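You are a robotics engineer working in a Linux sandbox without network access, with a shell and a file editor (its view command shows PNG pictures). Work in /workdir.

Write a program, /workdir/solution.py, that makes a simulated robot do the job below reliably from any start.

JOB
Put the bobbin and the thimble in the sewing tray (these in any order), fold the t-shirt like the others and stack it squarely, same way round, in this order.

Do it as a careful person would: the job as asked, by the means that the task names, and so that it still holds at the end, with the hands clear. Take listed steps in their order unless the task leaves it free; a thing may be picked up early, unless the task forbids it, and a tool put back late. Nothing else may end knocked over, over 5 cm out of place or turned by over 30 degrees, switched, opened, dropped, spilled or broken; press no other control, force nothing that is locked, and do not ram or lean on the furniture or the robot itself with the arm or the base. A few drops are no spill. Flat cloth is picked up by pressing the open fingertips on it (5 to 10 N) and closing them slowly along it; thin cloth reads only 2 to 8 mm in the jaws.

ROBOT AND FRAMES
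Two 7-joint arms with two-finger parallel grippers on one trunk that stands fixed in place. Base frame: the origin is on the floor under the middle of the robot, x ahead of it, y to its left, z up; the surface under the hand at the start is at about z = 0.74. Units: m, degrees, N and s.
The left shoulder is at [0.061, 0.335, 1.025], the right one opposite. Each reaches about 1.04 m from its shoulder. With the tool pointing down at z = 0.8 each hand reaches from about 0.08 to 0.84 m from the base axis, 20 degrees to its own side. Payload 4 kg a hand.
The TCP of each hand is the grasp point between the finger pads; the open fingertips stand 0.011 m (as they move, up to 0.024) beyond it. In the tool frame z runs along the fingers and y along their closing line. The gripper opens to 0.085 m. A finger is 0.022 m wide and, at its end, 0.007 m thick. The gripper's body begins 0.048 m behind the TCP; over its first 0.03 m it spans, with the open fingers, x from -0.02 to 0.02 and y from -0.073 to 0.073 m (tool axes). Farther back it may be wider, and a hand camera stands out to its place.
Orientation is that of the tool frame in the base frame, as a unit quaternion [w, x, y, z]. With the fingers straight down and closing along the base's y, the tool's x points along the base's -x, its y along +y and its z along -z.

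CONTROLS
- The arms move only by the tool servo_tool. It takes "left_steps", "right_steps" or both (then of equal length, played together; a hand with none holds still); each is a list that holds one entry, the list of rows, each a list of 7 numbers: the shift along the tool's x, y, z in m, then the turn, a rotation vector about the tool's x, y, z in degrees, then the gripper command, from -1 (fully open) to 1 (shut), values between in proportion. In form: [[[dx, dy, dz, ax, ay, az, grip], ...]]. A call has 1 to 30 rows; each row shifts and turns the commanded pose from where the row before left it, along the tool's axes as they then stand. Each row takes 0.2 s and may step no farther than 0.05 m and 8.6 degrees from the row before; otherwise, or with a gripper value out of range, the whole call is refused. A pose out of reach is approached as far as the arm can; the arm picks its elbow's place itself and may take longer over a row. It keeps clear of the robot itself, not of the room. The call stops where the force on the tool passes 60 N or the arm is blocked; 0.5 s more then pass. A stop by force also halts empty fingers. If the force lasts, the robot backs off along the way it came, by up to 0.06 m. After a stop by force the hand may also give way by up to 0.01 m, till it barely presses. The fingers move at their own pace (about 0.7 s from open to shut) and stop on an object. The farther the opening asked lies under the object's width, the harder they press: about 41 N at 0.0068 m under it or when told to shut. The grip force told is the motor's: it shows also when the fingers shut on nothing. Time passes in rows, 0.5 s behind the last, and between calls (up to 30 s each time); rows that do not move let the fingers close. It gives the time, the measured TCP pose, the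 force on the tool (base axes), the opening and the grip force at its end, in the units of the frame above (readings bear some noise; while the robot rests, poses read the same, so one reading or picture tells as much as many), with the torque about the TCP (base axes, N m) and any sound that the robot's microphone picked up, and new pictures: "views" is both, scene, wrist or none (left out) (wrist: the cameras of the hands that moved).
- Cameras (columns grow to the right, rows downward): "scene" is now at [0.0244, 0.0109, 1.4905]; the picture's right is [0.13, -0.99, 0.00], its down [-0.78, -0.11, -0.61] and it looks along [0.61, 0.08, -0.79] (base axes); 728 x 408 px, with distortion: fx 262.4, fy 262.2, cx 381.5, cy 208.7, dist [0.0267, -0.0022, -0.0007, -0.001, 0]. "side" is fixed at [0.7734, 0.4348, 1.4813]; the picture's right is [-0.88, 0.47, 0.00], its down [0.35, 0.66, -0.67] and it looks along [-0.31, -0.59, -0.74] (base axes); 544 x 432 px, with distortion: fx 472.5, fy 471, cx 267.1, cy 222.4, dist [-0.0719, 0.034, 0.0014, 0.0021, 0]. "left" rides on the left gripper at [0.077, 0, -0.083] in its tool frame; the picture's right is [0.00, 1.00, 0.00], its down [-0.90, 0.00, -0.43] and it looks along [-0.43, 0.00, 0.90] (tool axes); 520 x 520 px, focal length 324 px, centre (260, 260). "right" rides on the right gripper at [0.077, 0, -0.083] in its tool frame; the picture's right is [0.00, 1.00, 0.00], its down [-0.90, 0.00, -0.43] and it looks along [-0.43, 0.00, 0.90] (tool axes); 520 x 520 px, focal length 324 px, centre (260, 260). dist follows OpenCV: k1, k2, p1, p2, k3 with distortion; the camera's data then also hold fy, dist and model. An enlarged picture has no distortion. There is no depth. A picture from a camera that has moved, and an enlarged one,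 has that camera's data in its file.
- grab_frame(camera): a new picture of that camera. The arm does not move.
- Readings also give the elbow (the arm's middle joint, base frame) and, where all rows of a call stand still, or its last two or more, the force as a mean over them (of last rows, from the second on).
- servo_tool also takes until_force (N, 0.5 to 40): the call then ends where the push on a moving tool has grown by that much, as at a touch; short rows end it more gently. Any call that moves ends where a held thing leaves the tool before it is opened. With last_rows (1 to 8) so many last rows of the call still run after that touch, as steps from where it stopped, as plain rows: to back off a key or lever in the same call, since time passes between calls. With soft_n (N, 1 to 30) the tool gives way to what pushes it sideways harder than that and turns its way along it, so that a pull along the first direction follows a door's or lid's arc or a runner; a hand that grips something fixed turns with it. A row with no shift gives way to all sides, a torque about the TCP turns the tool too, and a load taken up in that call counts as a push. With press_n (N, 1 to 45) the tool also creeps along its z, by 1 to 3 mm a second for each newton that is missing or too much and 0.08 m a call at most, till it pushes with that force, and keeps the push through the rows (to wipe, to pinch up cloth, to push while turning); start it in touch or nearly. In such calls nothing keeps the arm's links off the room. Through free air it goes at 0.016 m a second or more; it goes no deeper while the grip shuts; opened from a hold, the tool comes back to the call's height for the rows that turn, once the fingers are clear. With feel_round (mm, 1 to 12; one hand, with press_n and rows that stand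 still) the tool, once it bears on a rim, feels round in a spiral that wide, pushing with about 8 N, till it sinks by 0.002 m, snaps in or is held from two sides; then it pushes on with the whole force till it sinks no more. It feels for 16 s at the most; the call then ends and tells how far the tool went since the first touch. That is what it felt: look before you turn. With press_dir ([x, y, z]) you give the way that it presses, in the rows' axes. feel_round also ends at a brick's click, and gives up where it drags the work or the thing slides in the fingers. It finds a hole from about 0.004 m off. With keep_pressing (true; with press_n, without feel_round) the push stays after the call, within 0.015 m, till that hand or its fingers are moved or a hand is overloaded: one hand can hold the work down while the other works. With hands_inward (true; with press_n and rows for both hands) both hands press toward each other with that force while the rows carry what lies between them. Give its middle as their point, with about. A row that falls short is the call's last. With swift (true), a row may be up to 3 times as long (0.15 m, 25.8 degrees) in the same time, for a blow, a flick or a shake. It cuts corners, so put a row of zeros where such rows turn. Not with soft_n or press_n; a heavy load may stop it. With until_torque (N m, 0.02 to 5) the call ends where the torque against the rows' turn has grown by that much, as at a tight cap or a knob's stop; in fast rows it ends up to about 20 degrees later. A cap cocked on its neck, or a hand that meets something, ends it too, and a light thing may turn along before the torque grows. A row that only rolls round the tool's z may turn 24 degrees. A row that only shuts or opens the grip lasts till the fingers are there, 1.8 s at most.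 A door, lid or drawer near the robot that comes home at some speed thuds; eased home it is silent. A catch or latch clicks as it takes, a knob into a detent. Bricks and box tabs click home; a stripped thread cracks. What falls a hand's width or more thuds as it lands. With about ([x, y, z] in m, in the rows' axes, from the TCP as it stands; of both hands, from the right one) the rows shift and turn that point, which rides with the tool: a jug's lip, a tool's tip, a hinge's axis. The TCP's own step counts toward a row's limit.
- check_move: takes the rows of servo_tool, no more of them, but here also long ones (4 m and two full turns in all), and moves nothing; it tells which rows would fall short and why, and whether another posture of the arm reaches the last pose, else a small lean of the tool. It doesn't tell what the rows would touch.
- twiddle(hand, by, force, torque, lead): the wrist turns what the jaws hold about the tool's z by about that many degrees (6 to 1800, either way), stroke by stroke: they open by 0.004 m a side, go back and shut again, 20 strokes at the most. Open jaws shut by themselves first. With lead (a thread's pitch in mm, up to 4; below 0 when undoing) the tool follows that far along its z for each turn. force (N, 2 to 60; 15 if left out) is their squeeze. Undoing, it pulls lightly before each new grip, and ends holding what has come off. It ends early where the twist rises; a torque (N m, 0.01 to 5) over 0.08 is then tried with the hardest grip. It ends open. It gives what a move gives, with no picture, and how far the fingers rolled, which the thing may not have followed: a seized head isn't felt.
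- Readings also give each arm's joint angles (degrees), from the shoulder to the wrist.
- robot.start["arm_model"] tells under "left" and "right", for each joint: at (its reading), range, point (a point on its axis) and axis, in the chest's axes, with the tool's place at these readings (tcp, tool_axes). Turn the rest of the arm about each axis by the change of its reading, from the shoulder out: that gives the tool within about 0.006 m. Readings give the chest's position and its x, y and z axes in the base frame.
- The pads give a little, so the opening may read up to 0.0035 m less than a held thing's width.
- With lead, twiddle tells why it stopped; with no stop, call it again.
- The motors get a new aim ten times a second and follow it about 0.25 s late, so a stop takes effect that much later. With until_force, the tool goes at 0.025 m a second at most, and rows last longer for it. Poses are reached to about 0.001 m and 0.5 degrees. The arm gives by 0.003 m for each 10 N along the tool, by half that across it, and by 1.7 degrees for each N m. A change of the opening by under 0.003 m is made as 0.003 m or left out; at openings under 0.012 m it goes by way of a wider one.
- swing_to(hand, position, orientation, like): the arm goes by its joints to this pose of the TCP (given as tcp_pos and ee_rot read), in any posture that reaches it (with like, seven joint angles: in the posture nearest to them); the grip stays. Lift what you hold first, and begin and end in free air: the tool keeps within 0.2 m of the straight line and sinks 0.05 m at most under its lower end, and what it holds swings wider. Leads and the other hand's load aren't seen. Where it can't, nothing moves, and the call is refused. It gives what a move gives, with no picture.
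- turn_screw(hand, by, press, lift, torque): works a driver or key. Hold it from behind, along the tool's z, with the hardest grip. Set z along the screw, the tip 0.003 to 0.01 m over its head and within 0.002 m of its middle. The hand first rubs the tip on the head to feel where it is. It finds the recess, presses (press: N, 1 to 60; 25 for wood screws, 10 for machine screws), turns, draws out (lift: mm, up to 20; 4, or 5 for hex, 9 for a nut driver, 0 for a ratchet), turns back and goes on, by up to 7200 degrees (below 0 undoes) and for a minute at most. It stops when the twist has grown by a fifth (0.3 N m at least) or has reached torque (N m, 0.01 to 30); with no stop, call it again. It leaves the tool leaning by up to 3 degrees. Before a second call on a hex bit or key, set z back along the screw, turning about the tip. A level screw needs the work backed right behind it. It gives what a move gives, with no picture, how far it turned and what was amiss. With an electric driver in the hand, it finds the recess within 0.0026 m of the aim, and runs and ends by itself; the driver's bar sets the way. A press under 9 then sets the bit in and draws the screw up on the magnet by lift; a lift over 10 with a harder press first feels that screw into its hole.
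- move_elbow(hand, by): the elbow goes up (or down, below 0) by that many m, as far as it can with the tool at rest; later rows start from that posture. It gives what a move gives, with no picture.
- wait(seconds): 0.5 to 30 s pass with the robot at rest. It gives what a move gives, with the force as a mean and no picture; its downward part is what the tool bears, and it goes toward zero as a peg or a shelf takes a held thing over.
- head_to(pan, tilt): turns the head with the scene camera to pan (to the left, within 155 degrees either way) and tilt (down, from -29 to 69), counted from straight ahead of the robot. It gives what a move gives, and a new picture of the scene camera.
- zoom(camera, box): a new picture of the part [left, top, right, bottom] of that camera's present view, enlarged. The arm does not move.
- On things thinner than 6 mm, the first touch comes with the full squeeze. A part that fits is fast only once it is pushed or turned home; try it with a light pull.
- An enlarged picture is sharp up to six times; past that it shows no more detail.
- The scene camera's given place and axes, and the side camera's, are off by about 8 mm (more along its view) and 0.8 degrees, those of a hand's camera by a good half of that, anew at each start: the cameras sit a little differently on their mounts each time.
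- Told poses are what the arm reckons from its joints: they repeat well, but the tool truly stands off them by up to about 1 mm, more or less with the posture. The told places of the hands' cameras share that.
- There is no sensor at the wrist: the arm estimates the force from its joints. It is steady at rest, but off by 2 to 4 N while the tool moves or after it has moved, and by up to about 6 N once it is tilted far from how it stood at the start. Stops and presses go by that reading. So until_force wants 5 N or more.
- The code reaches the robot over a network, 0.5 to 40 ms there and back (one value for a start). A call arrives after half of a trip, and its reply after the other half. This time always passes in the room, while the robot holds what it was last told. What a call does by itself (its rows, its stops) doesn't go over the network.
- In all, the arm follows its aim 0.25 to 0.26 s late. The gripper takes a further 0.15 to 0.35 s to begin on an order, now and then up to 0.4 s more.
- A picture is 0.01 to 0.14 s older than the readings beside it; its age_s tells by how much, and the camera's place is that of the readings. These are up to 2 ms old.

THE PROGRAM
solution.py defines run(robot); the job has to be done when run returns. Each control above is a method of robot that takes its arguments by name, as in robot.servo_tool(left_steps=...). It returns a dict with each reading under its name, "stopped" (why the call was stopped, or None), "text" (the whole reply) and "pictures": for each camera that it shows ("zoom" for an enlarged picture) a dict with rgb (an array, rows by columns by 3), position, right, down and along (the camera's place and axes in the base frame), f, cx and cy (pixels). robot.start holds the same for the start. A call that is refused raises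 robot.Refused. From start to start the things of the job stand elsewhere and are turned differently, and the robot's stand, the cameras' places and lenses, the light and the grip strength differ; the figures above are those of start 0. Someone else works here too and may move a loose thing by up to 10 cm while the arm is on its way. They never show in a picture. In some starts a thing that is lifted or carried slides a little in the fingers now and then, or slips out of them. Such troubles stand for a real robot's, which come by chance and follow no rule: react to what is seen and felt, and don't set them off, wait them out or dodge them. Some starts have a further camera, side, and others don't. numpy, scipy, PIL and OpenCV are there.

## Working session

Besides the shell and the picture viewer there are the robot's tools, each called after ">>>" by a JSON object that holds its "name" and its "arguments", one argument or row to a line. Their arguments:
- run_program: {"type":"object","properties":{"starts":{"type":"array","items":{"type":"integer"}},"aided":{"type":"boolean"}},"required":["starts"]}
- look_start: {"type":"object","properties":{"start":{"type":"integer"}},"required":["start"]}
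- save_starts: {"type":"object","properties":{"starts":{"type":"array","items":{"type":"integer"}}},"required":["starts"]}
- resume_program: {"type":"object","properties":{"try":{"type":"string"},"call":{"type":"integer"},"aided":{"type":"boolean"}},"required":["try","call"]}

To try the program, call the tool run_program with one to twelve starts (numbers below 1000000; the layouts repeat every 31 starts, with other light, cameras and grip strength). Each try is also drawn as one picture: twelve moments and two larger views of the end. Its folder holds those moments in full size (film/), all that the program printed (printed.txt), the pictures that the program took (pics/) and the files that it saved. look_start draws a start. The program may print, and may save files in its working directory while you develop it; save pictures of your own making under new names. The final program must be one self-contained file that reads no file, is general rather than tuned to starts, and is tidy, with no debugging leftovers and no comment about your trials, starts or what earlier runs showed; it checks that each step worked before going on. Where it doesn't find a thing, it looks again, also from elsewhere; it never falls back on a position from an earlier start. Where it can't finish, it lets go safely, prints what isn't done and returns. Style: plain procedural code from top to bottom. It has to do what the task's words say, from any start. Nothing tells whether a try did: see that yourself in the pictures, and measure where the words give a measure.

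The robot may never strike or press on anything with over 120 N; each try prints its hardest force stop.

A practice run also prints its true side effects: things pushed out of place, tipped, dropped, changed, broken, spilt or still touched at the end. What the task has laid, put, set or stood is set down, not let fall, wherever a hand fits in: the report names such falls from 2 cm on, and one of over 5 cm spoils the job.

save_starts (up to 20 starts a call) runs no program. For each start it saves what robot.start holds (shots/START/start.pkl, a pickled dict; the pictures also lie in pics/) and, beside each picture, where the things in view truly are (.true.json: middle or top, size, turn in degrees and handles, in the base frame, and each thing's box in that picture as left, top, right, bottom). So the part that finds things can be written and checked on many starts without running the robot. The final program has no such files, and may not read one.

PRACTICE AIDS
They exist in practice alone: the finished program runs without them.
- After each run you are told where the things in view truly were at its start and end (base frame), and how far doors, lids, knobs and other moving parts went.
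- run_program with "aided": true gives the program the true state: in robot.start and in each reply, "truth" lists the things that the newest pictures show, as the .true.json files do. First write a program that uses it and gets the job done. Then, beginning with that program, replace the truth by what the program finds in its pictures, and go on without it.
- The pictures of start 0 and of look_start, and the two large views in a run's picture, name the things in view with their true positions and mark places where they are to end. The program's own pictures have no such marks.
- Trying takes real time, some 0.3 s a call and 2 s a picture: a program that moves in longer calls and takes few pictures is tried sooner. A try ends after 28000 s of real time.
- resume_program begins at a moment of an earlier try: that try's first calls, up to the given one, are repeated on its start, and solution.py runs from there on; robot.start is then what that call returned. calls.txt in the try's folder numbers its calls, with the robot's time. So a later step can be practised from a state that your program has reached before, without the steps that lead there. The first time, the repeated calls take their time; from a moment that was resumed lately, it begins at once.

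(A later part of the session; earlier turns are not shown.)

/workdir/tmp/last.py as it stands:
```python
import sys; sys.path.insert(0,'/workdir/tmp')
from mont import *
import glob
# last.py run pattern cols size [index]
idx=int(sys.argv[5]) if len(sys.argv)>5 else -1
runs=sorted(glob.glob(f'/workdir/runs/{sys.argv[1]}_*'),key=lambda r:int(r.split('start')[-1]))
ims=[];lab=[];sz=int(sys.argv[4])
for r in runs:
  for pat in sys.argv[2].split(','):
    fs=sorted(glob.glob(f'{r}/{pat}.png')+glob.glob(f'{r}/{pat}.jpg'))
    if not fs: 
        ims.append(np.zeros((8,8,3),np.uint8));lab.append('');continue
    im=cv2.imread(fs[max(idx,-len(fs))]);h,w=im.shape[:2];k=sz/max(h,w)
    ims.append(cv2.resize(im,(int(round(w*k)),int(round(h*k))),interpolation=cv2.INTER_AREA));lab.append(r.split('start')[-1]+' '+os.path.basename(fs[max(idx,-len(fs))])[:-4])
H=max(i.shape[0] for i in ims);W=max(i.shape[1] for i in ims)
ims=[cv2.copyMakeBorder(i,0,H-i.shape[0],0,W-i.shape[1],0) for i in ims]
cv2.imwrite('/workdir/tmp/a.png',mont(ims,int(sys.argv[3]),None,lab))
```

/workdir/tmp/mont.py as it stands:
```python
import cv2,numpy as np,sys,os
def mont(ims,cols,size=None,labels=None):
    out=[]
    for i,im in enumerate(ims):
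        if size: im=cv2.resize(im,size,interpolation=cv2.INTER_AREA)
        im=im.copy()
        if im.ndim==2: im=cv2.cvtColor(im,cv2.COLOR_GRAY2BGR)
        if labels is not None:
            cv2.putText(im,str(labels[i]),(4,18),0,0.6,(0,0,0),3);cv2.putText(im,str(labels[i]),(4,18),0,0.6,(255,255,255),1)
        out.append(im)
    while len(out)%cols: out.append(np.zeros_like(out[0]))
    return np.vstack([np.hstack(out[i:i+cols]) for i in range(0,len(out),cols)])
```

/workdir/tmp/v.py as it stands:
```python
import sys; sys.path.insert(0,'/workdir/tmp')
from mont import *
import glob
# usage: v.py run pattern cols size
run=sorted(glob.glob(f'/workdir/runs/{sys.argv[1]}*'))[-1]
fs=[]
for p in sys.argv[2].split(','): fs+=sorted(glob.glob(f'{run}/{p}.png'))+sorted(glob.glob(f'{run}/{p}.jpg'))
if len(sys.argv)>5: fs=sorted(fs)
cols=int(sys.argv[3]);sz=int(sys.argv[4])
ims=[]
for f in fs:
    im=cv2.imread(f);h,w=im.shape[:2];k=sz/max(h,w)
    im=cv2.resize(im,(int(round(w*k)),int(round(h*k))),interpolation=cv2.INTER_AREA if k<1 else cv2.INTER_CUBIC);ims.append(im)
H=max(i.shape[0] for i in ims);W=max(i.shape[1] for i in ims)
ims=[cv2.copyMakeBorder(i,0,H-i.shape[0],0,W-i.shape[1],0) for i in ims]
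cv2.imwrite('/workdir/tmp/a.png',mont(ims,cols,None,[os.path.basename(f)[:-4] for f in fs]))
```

>>> {"name": "run_program", "arguments": {
  "starts": [24,55,86,117,148,179,210,272],
  "aided": true
}}

```text
start 24: the program ran to its end; ended at 74 s after 39 calls; force stops 0; side effects: none; picture: runs/015_start24/film.png
truly, at the start (base frame, m): bobbin middle [0.526, -0.02, 0.759], turned 74.0 degrees; tee tray top [0.482, 0.09, 0.744], turned 0.0 degrees; thimble middle [0.277, -0.133, 0.751], turned -174.0 degrees; baby t-shirt middle [0.555, -0.17, 0.763], its own corners (two of the hem, then the upper outer ends) [[0.618, -0.208, 0.775], [0.469, -0.236, 0.742], [0.524, -0.078, 0.741], [0.634, -0.188, 0.767]], the middle of its top edge [0.628, -0.203, 0.742], 25% lying open; sewing tray middle [0.482, 0.09, 0.754], turned 0.0 degrees; reel divider middle [0.443, 0.24, 0.771], turned 0.0 degrees; end cheek middle [0.405, 0.225, 0.771], turned 0.0 degrees; reel divider middle [0.481, 0.24, 0.771], turned 0.0 degrees; end cheek middle [0.519, 0.225, 0.771], turned 0.0 degrees; reel divider middle [0.367, 0.24, 0.771], turned 0.0 degrees; reel divider middle [0.557, 0.24, 0.771], turned 0.0 degrees; upright holder middle [0.462, 0.24, 0.747], turned 0.0 degrees; folded baby t-shirt middle [0.621, -0.421, 0.77], turned -85.0 degrees; folded baby t-shirt middle [0.631, -0.414, 0.75], turned -88.0 degrees
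truly, at the end (base frame, m): bobbin middle [0.513, 0.089, 0.763], turned 72.0 degrees; tee tray top [0.482, 0.09, 0.744], turned 0.0 degrees; thimble middle [0.455, 0.089, 0.755], turned -176.0 degrees; baby t-shirt middle [0.442, -0.138, 0.749], its own corners (two of the hem, then the upper outer ends) [[0.456, -0.317, 0.754], [0.36, -0.283, 0.774], [0.489, -0.065, 0.752], [0.457, -0.081, 0.766]], the middle of its top edge [0.506, -0.001, 0.742], 48% lying open; folded baby t-shirt middle [0.621, -0.421, 0.77], turned -85.0 degrees; folded baby t-shirt middle [0.631, -0.414, 0.75], turned -88.0 degrees; sewing tray middle [0.482, 0.09, 0.754], turned 0.0 degrees

start 55: the program ran to its end; ended at 75 s after 39 calls; force stops 0; side effects: none; picture: runs/015_start55/film.png
truly, at the start (base frame, m): bobbin middle [0.526, -0.02, 0.759], turned 74.0 degrees; tee tray top [0.482, 0.09, 0.744], turned 0.0 degrees; thimble middle [0.277, -0.133, 0.751], turned -174.0 degrees; baby t-shirt middle [0.555, -0.17, 0.763], its own corners (two of the hem, then the upper outer ends) [[0.618, -0.208, 0.775], [0.469, -0.237, 0.742], [0.524, -0.078, 0.741], [0.634, -0.188, 0.767]], the middle of its top edge [0.628, -0.203, 0.742], 25% lying open; sewing tray middle [0.482, 0.09, 0.754], turned 0.0 degrees; folded baby t-shirt middle [0.621, -0.421, 0.77], turned -85.0 degrees; reel divider middle [0.443, 0.24, 0.771], turned 0.0 degrees; end cheek middle [0.405, 0.225, 0.771], turned 0.0 degrees; reel divider middle [0.481, 0.24, 0.771], turned 0.0 degrees; end cheek middle [0.519, 0.225, 0.771], turned 0.0 degrees; folded baby t-shirt middle [0.631, -0.414, 0.75], turned -88.0 degrees; reel divider middle [0.367, 0.24, 0.771], turned 0.0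 degrees; reel divider middle [0.557, 0.24, 0.771], turned 0.0 degrees; upright holder middle [0.462, 0.24, 0.747], turned 0.0 degrees
truly, at the end (base frame, m): bobbin middle [0.51, 0.09, 0.763], turned 71.0 degrees; tee tray top [0.482, 0.09, 0.744], turned 0.0 degrees; thimble middle [0.454, 0.09, 0.755], turned -177.0 degrees; baby t-shirt middle [0.446, -0.133, 0.75], its own corners (two of the hem, then the upper outer ends) [[0.467, -0.314, 0.751], [0.36, -0.279, 0.753], [0.502, -0.067, 0.758], [0.458, -0.062, 0.77]], the middle of its top edge [0.505, 0.009, 0.742], 46% lying open; folded baby t-shirt middle [0.621, -0.421, 0.77], turned -85.0 degrees; folded baby t-shirt middle [0.631, -0.414, 0.75], turned -88.0 degrees; sewing tray middle [0.482, 0.09, 0.754], turned 0.0 degrees

start 86: the program ran to its end; ended at 79 s after 39 calls; force stops 0; side effects: none; picture: runs/015_start86/film.png
truly, at the start (base frame, m): bobbin middle [0.526, -0.02, 0.759], turned 74.0 degrees; tee tray top [0.482, 0.09, 0.744], turned 0.0 degrees; thimble middle [0.277, -0.133, 0.751], turned -174.0 degrees; baby t-shirt middle [0.555, -0.17, 0.763], its own corners (two of the hem, then the upper outer ends) [[0.618, -0.208, 0.775], [0.469, -0.237, 0.742], [0.524, -0.078, 0.741], [0.634, -0.188, 0.767]], the middle of its top edge [0.628, -0.203, 0.742], 25% lying open; sewing tray middle [0.482, 0.09, 0.754], turned 0.0 degrees; end cheek middle [0.519, 0.225, 0.771], turned 0.0 degrees; reel divider middle [0.557, 0.24, 0.771], turned 0.0 degrees; reel divider middle [0.481, 0.24, 0.771], turned 0.0 degrees; reel divider middle [0.443, 0.24, 0.771], turned 0.0 degrees; end cheek middle [0.405, 0.225, 0.771], turned 0.0 degrees; upright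 holder middle [0.462, 0.24, 0.747], turned 0.0 degrees; reel divider middle [0.367, 0.24, 0.771], turned 0.0 degrees; folded baby t-shirt middle [0.621, -0.421, 0.77], turned -85.0 degrees; folded baby t-shirt middle [0.631, -0.414, 0.75], turned -88.0 degrees; dispenser board middle [0.531, 0.425, 0.75], turned -90.0 degrees; dispenser leaflet middle [0.761, 0.425, 0.873], turned -90.0 degrees
truly, at the end (base frame, m): bobbin middle [0.508, 0.09, 0.763], turned 71.0 degrees; tee tray top [0.482, 0.09, 0.744], turned 0.0 degrees; thimble middle [0.456, 0.091, 0.755], turned -177.0 degrees; baby t-shirt middle [0.445, -0.133, 0.751], its own corners (two of the hem, then the upper outer ends) [[0.448, -0.265, 0.755], [0.372, -0.277, 0.752], [0.491, -0.069, 0.758], [0.443, -0.064, 0.77]], the middle of its top edge [0.511, 0.004, 0.742], 42% lying open; folded baby t-shirt middle [0.621, -0.421, 0.77], turned -85.0 degrees; folded baby t-shirt middle [0.631, -0.414, 0.75], turned -88.0 degrees; sewing tray middle [0.482, 0.09, 0.754], turned 0.0 degrees

start 117: the program ran to its end; ended at 77 s after 39 calls; force stops 0; side effects: none; picture: runs/015_start117/film.png
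truly, at the start (base frame, m): bobbin middle [0.526, -0.02, 0.759], turned 74.0 degrees; tee tray top [0.482, 0.09, 0.744], turned 0.0 degrees; thimble middle [0.277, -0.133, 0.751], turned -174.0 degrees; baby t-shirt middle [0.555, -0.17, 0.763], its own corners (two of the hem, then the upper outer ends) [[0.618, -0.208, 0.775], [0.469, -0.237, 0.742], [0.524, -0.078, 0.741], [0.634, -0.188, 0.767]], the middle of its top edge [0.628, -0.203, 0.742], 25% lying open; folded baby t-shirt middle [0.621, -0.421, 0.77], turned -85.0 degrees; folded baby t-shirt middle [0.631, -0.414, 0.75], turned -88.0 degrees; sewing tray middle [0.482, 0.09, 0.754], turned 0.0 degrees; reel divider middle [0.443, 0.24, 0.771], turned 0.0 degrees; end cheek middle [0.405, 0.225, 0.771], turned 0.0 degrees; reel divider middle [0.481, 0.24, 0.771], turned 0.0 degrees; end cheek middle [0.519, 0.225, 0.771], turned 0.0 degrees; reel divider middle [0.367, 0.24, 0.771], turned 0.0 degrees; reel divider middle [0.557, 0.24, 0.771], turned 0.0 degrees; upright holder middle [0.462, 0.24, 0.747], turned 0.0 degrees
truly, at the end (base frame, m): bobbin middle [0.51, 0.089, 0.763], turned 72.0 degrees; tee tray top [0.482, 0.09, 0.744], turned 0.0 degrees; thimble middle [0.452, 0.091, 0.755], turned -176.0 degrees; baby t-shirt middle [0.448, -0.134, 0.75], its own corners (two of the hem, then the upper outer ends) [[0.45, -0.315, 0.764], [0.363, -0.277, 0.753], [0.499, -0.066, 0.759], [0.445, -0.064, 0.77]], the middle of its top edge [0.508, 0.007, 0.742], 43% lying open; folded baby t-shirt middle [0.621, -0.421, 0.77], turned -85.0 degrees; folded baby t-shirt middle [0.631, -0.414, 0.75], turned -88.0 degrees; sewing tray middle [0.482, 0.09, 0.754], turned 0.0 degrees

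start 148: the program ran to its end; ended at 75 s after 39 calls; force stops 0; side effects: none; picture: runs/015_start148/film.png
truly, at the start (base frame, m): bobbin middle [0.526, -0.02, 0.759], turned 74.0 degrees; tee tray top [0.482, 0.09, 0.744], turned 0.0 degrees; thimble middle [0.277, -0.133, 0.751], turned -174.0 degrees; baby t-shirt middle [0.555, -0.17, 0.763], its own corners (two of the hem, then the upper outer ends) [[0.618, -0.208, 0.775], [0.469, -0.236, 0.742], [0.524, -0.078, 0.741], [0.634, -0.188, 0.767]], the middle of its top edge [0.628, -0.203, 0.742], 25% lying open; folded baby t-shirt middle [0.621, -0.421, 0.77], turned -85.0 degrees; sewing tray middle [0.482, 0.09, 0.754], turned 0.0 degrees; folded baby t-shirt middle [0.631, -0.414, 0.75], turned -88.0 degrees; reel divider middle [0.443, 0.24, 0.771], turned 0.0 degrees; end cheek middle [0.405, 0.225, 0.771], turned 0.0 degrees; reel divider middle [0.481, 0.24, 0.771], turned 0.0 degrees; end cheek middle [0.519, 0.225, 0.771], turned 0.0 degrees; reel divider middle [0.367, 0.24, 0.771], turned 0.0 degrees; reel divider middle [0.557, 0.24, 0.771], turned 0.0 degrees; upright holder middle [0.462, 0.24, 0.747], turned 0.0 degrees
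truly, at the end (base frame, m): bobbin middle [0.51, 0.09, 0.763], turned 71.0 degrees; tee tray top [0.482, 0.09, 0.744], turned 0.0 degrees; thimble middle [0.455, 0.09, 0.755], turned -176.0 degrees; baby t-shirt middle [0.443, -0.134, 0.751], its own corners (two of the hem, then the upper outer ends) [[0.444, -0.307, 0.746], [0.365, -0.278, 0.752], [0.493, -0.063, 0.758], [0.439, -0.066, 0.773]], the middle of its top edge [0.505, 0.002, 0.742], 41% lying open; folded baby t-shirt middle [0.621, -0.421, 0.77], turned -85.0 degrees; folded baby t-shirt middle [0.631, -0.414, 0.75], turned -88.0 degrees; sewing tray middle [0.482, 0.09, 0.754], turned 0.0 degrees

start 179: the program ran to its end; ended at 69 s after 39 calls; force stops 0; side effects: none; picture: runs/015_start179/film.png
truly, at the start (base frame, m): bobbin middle [0.526, -0.02, 0.759], turned 74.0 degrees; tee tray top [0.482, 0.09, 0.744], turned 0.0 degrees; thimble middle [0.277, -0.133, 0.751], turned -174.0 degrees; baby t-shirt middle [0.555, -0.17, 0.763], its own corners (two of the hem, then the upper outer ends) [[0.618, -0.208, 0.775], [0.469, -0.237, 0.742], [0.524, -0.078, 0.741], [0.634, -0.188, 0.767]], the middle of its top edge [0.628, -0.203, 0.742], 25% lying open; sewing tray middle [0.482, 0.09, 0.754], turned 0.0 degrees; reel divider middle [0.443, 0.24, 0.771], turned 0.0 degrees; end cheek middle [0.405, 0.225, 0.771], turned 0.0 degrees; reel divider middle [0.481, 0.24, 0.771], turned 0.0 degrees; end cheek middle [0.519, 0.225, 0.771], turned 0.0 degrees; reel divider middle [0.367, 0.24, 0.771], turned 0.0 degrees; reel divider middle [0.557, 0.24, 0.771], turned 0.0 degrees; upright holder middle [0.462, 0.24, 0.747], turned 0.0 degrees; folded baby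 t-shirt middle [0.621, -0.421, 0.77], turned -85.0 degrees; folded baby t-shirt middle [0.631, -0.414, 0.75], turned -88.0 degrees
truly, at the end (base frame, m): bobbin middle [0.509, 0.09, 0.763], turned 71.0 degrees; tee tray top [0.482, 0.09, 0.744], turned 0.0 degrees; thimble middle [0.455, 0.091, 0.755], turned -176.0 degrees; baby t-shirt middle [0.444, -0.132, 0.751], its own corners (two of the hem, then the upper outer ends) [[0.438, -0.301, 0.755], [0.385, -0.289, 0.758], [0.474, -0.054, 0.756], [0.421, -0.064, 0.775]], the middle of its top edge [0.504, 0.007, 0.742], 41% lying open; folded baby t-shirt middle [0.621, -0.421, 0.77], turned -85.0 degrees; folded baby t-shirt middle [0.631, -0.414, 0.75], turned -88.0 degrees; sewing tray middle [0.482, 0.09, 0.754], turned 0.0 degrees

start 210: the program ran to its end; ended at 71 s after 37 calls; force stops 0; side effects: none; picture: runs/015_start210/film.png
truly, at the start (base frame, m): bobbin middle [0.526, -0.02, 0.759], turned 74.0 degrees; tee tray top [0.482, 0.09, 0.744], turned 0.0 degrees; thimble middle [0.277, -0.133, 0.751], turned -174.0 degrees; baby t-shirt middle [0.555, -0.17, 0.763], its own corners (two of the hem, then the upper outer ends) [[0.618, -0.208, 0.775], [0.469, -0.236, 0.742], [0.524, -0.078, 0.741], [0.634, -0.188, 0.767]], the middle of its top edge [0.628, -0.203, 0.742], 25% lying open; sewing tray middle [0.482, 0.09, 0.754], turned 0.0 degrees; end cheek middle [0.519, 0.225, 0.771], turned 0.0 degrees; reel divider middle [0.557, 0.24, 0.771], turned 0.0 degrees; reel divider middle [0.481, 0.24, 0.771], turned 0.0 degrees; reel divider middle [0.443, 0.24, 0.771], turned 0.0 degrees; end cheek middle [0.405, 0.225, 0.771], turned 0.0 degrees; upright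 holder middle [0.462, 0.24, 0.747], turned 0.0 degrees; folded baby t-shirt middle [0.621, -0.421, 0.77], turned -85.0 degrees; folded baby t-shirt middle [0.631, -0.414, 0.75], turned -88.0 degrees; reel divider middle [0.367, 0.24, 0.771], turned 0.0 degrees; dispenser board middle [0.531, 0.425, 0.75], turned -90.0 degrees; dispenser leaflet middle [0.761, 0.425, 0.873], turned -90.0 degrees
truly, at the end (base frame, m): bobbin middle [0.599, 0.034, 0.759], turned 66.0 degrees; tee tray top [0.482, 0.09, 0.744], turned 0.0 degrees; thimble middle [0.455, 0.09, 0.755], turned -177.0 degrees; baby t-shirt middle [0.44, -0.132, 0.754], its own corners (two of the hem, then the upper outer ends) [[0.425, -0.282, 0.764], [0.378, -0.276, 0.747], [0.482, -0.058, 0.752], [0.416, -0.067, 0.776]], the middle of its top edge [0.507, 0.004, 0.742], 34% lying open; folded baby t-shirt middle [0.621, -0.421, 0.77], turned -85.0 degrees; folded baby t-shirt middle [0.631, -0.414, 0.75], turned -88.0 degrees; sewing tray middle [0.482, 0.09, 0.754], turned 0.0 degrees

start 272: the program ran to its end; ended at 68 s after 39 calls; force stops 0; side effects: none; picture: runs/015_start272/film.png
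truly, at the start (base frame, m): bobbin middle [0.526, -0.02, 0.759], turned 74.0 degrees; tee tray top [0.482, 0.09, 0.744], turned 0.0 degrees; thimble middle [0.277, -0.133, 0.751], turned -174.0 degrees; baby t-shirt middle [0.555, -0.17, 0.763], its own corners (two of the hem, then the upper outer ends) [[0.618, -0.208, 0.775], [0.469, -0.237, 0.742], [0.524, -0.078, 0.741], [0.634, -0.188, 0.767]], the middle of its top edge [0.628, -0.203, 0.742], 25% lying open; end cheek middle [0.519, 0.225, 0.771], turned 0.0 degrees; folded baby t-shirt middle [0.621, -0.421, 0.77], turned -85.0 degrees; reel divider middle [0.557, 0.24, 0.771], turned 0.0 degrees; reel divider middle [0.481, 0.24, 0.771], turned 0.0 degrees; sewing tray middle [0.482, 0.09, 0.754], turned 0.0 degrees; reel divider middle [0.443, 0.24, 0.771], turned 0.0 degrees; folded baby t-shirt middle [0.631, -0.414, 0.75], turned -88.0 degrees; end cheek middle [0.405, 0.225, 0.771], turned 0.0 degrees; upright holder middle [0.462, 0.24, 0.747], turned 0.0 degrees; reel divider middle [0.367, 0.24, 0.771], turned 0.0 degrees; dispenser board middle [0.531, 0.425, 0.75], turned -90.0 degrees; dispenser leaflet middle [0.761, 0.425, 0.873], turned -90.0 degrees
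truly, at the end (base frame, m): bobbin middle [0.511, 0.09, 0.763], turned 72.0 degrees; tee tray top [0.482, 0.09, 0.744], turned 0.0 degrees; thimble middle [0.451, 0.091, 0.755], turned 176.0 degrees; baby t-shirt middle [0.447, -0.131, 0.751], its own corners (two of the hem, then the upper outer ends) [[0.465, -0.24, 0.759], [0.355, -0.277, 0.746], [0.492, -0.096, 0.758], [0.436, -0.054, 0.778]], the middle of its top edge [0.512, 0.005, 0.742], 43% lying open; folded baby t-shirt middle [0.621, -0.421, 0.77], turned -85.0 degrees; folded baby t-shirt middle [0.631, -0.414, 0.75], turned -88.0 degrees; sewing tray middle [0.482, 0.09, 0.754], turned 0.0 degrees
```

```bash
cd /workdir; grep -h -E "STOP|UNSAFE|differ|Trace" runs/015_*/log.txt | cut -c1-200; grep -h "^end" runs/015_*/log.txt; python3 tmp/last.py 015 's1,s2' 4 400; cp tmp/a.png tmp/b.png; python3 tmp/last.py 015 's1h_side,s2_side' 4 400
```

```text
UNSAFE line move(robot,step=0.03,**{h:here(h)+[0,0,up,0,0,0] for h in hs}) [-0.111] {'left': (array([-0.1]), np.float64(0.202), array([ 33.,  71., -13.,  24.,   3.,  97., 135.]), array([ 34.,  73., -1
UNSAFE line move(robot,**{h:arc(here(h),spot(F(-2*f-gp[h][0],gp[h][1]),z1,yaws[h], [-1.247] {'left': (array([-1.2]), np.float64(0.164), array([ 33.,  42., -17.,  19.,  -0.,  49., 125.]), array([ 37., 
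UNSAFE line move(robot,step=0.03,**{h:here(h)+[0,0,up,0,0,0] for h in hs}) [-4.104] {'left': (array([-4.1]), np.float64(0.187), array([ 34.,  77., -13.,   8.,   4., 104., 136.]), array([ 35.,  78., -1
UNSAFE line move(robot,**{h:arc(here(h),spot(F(-2*f-gp[h][0],gp[h][1]),z1,yaws[h], [-1.304] {'left': (array([-1.3]), np.float64(0.164), array([ 33.,  40., -16.,  19.,  -1.,  49., 126.]), array([ 37., 
UNSAFE line move(robot,step=0.03,**{h:here(h)+[0,0,up,0,0,0] for h in hs}) [-4.117] {'left': (array([-4.1]), np.float64(0.186), array([ 34.,  77., -12.,   8.,   3., 103., 136.]), array([ 35.,  78., -1
UNSAFE line move(robot,**{h:arc(here(h),spot(F(-2*f-gp[h][0],gp[h][1]),z1,yaws[h], [-5.] {'left': (array([-5.]), np.float64(0.15), array([ 31.,  43., -17.,   2.,  -2.,  49., 126.]), array([ 37.,  84.,
UNSAFE line move(robot,step=0.03,**{h:here(h)+[0,0,up,0,0,0] for h in hs}) [-5.] {'left': (array([-5.]), np.float64(0.178), array([ 35.,  78., -14.,   2.,  -1., 123., 133.]), array([ 35.,  82., -14., 
end 77.0 real 409.37270164489746
end 75.2 real 394.89051818847656
end 68.8 real 364.6378011703491
end 71.2 real 404.0194399356842
end 73.9 real 390.22228837013245
end 67.8 real 345.86234998703003
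end 74.9 real 392.56357407569885
end 79.0 real 375.04793429374695
```

View /workdir/tmp/b.png

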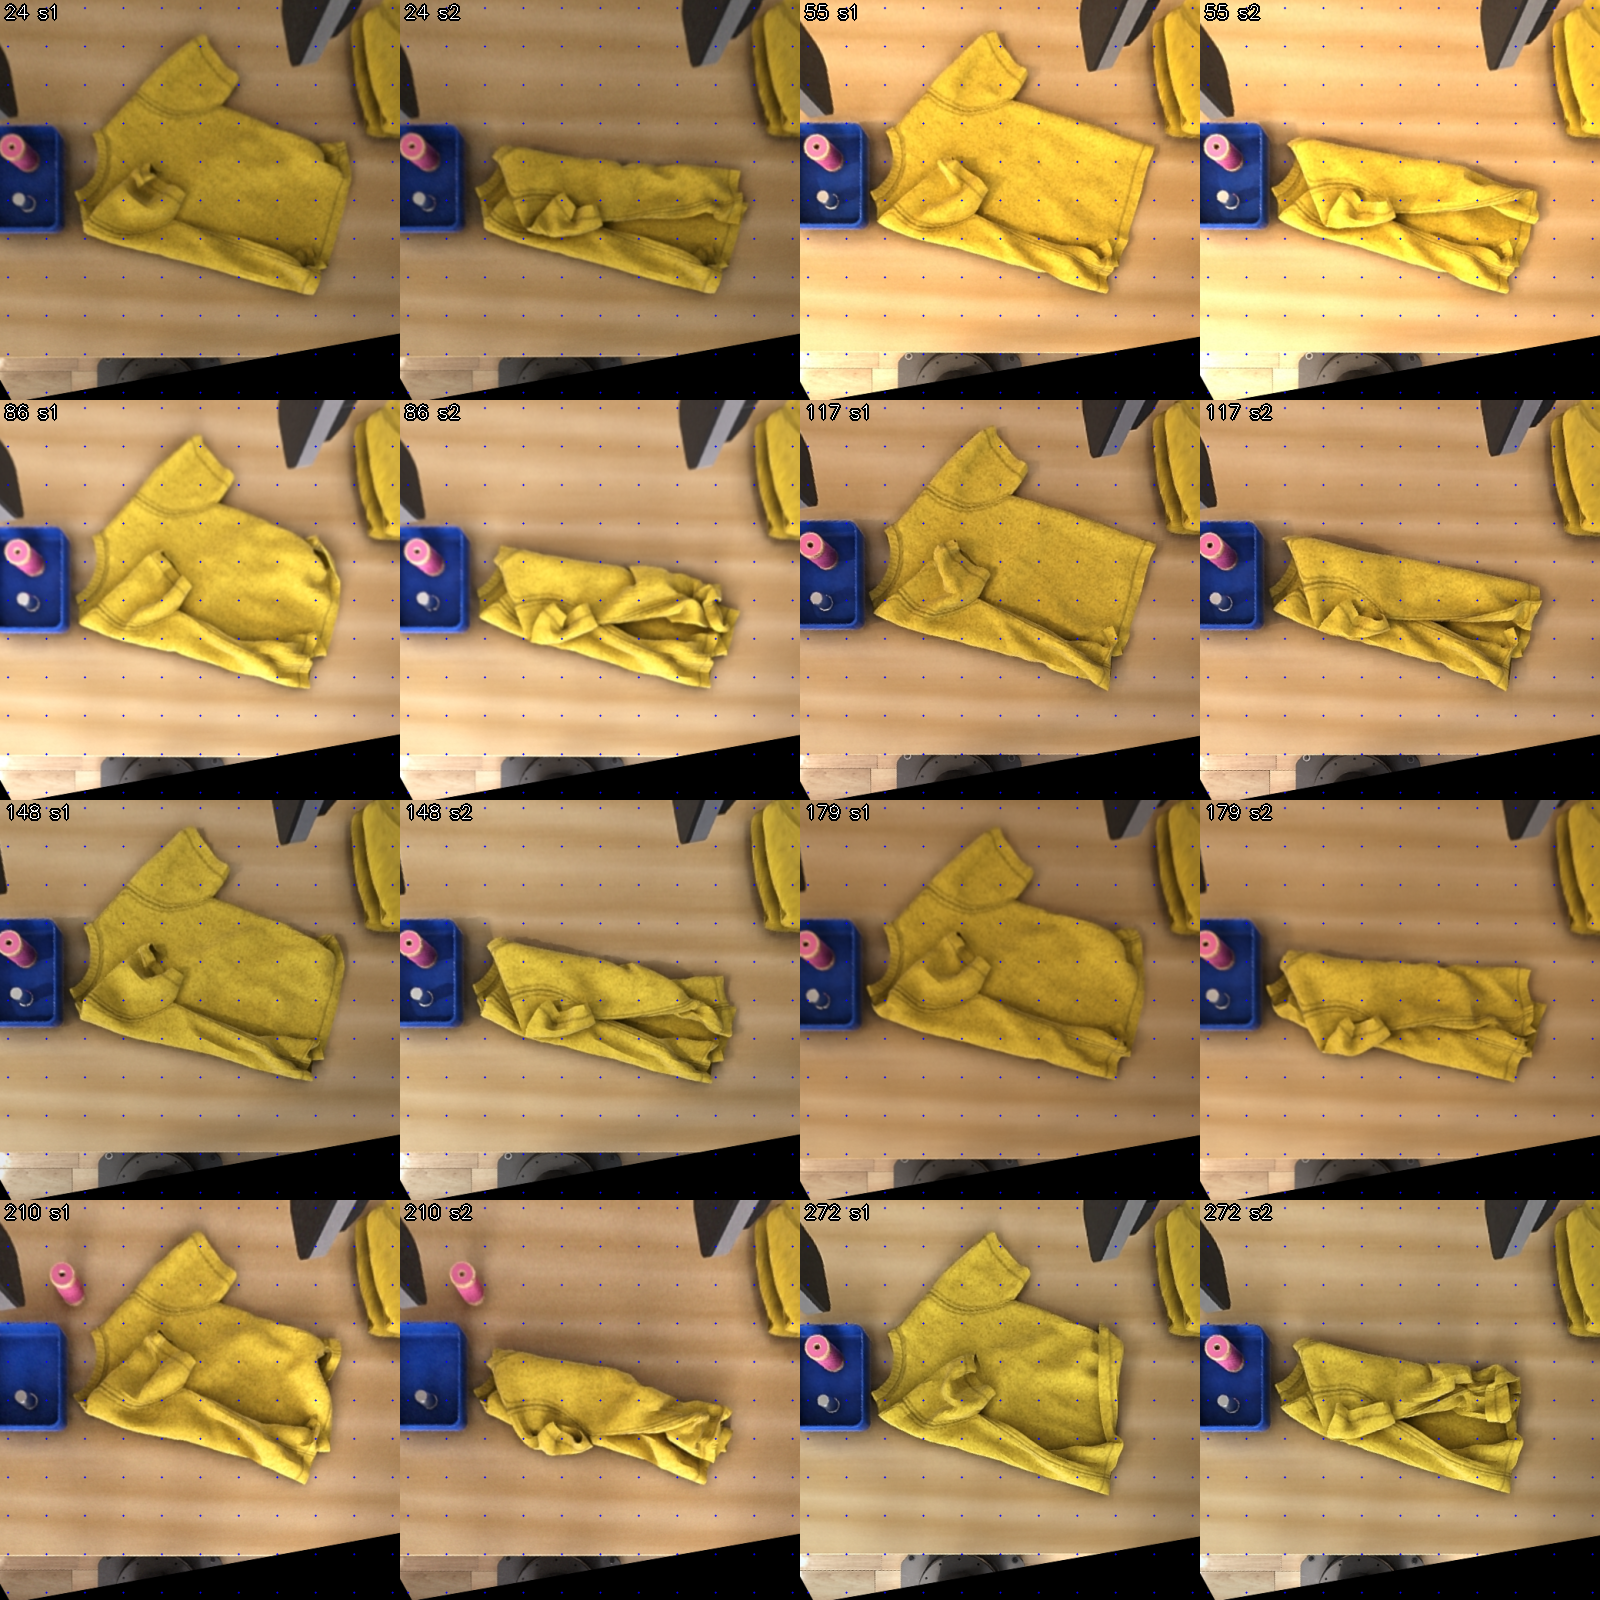

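```bash
cd /workdir && python3 tmp/v.py 015_start55 's0_side,s1h_side,s1,s2h_side,s2_side,s2' 3 520; grep -v home runs/015_start55/log.txt | cut -c1-200
```

```text
variant 1
closed left t=29.9 [ 0.522 -0.082  0.745 -6.436  7.976 -1.138] F [-1.6, 0.2, 6.0] open 0.0015 gf 25.4 J [43.4, 53.6, -1.5, 76.0, 8.6, 44.3, 136.4]
closed right t=39.5 [  0.479  -0.239   0.742 -58.41    0.412   0.032] F [1.3, 2.6, 6.5] open 0.0028 gf 4.8 J [8.5, 40.0, -5.2, 110.1, 6.9, 29.7, 103.2]
laid t=50 own [[0.528, -0.337, 0.747], [0.3, -0.266, 0.752], [0.281, -0.005, 0.748], [0.672, -0.112, 0.751]] neck [0.499, 0.011, 0.743] top 0.764 open 0.97
 left t=49.5 [  0.286  -0.018   0.752   4.974 -15.181  -0.199] F [0.0, 0.4, 1.4] open 0.0015 gf 26.0 J [38.7, 44.3, -13.9, 101.6, -2.8, 44.6, 127.7]
 right t=49.5 [  0.316  -0.26    0.753 -25.045 -15.055   0.048] F [0.3, 2.3, -1.0] open 0.0025 gf 4.2 J [-0.5, 36.3, -16.0, 124.5, 10.0, 35.5, 132.3]
s1 t=58 own [[0.528, -0.337, 0.748], [0.36, -0.279, 0.753], [0.503, -0.063, 0.759], [0.672, -0.112, 0.751]] neck [0.501, 0.012, 0.742] top 0.767 open 0.77
closed left t=67.3 [ 0.662 -0.111  0.745 -2.081 14.929 -0.961] F [-2.2, 1.7, 6.6] open 0.0037 gf 6.1 J [38.5, 67.1, -4.6, 46.1, 15.8, 55.8, 134.5]
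closed right t=67.3 [  0.524  -0.325   0.743 -26.599   0.249   0.059] F [-1.9, 1.5, 6.6] open 0.0028 gf 11.6 J [-8.6, 43.7, -13.7, 102.5, 16.2, 35.4, 138.8]
s2 t=75 own [[0.467, -0.314, 0.751], [0.36, -0.279, 0.753], [0.502, -0.067, 0.758], [0.458, -0.062, 0.77]] neck [0.505, 0.009, 0.742] top 0.782 open 0.46
end 74.9 real 392.56357407569885
```

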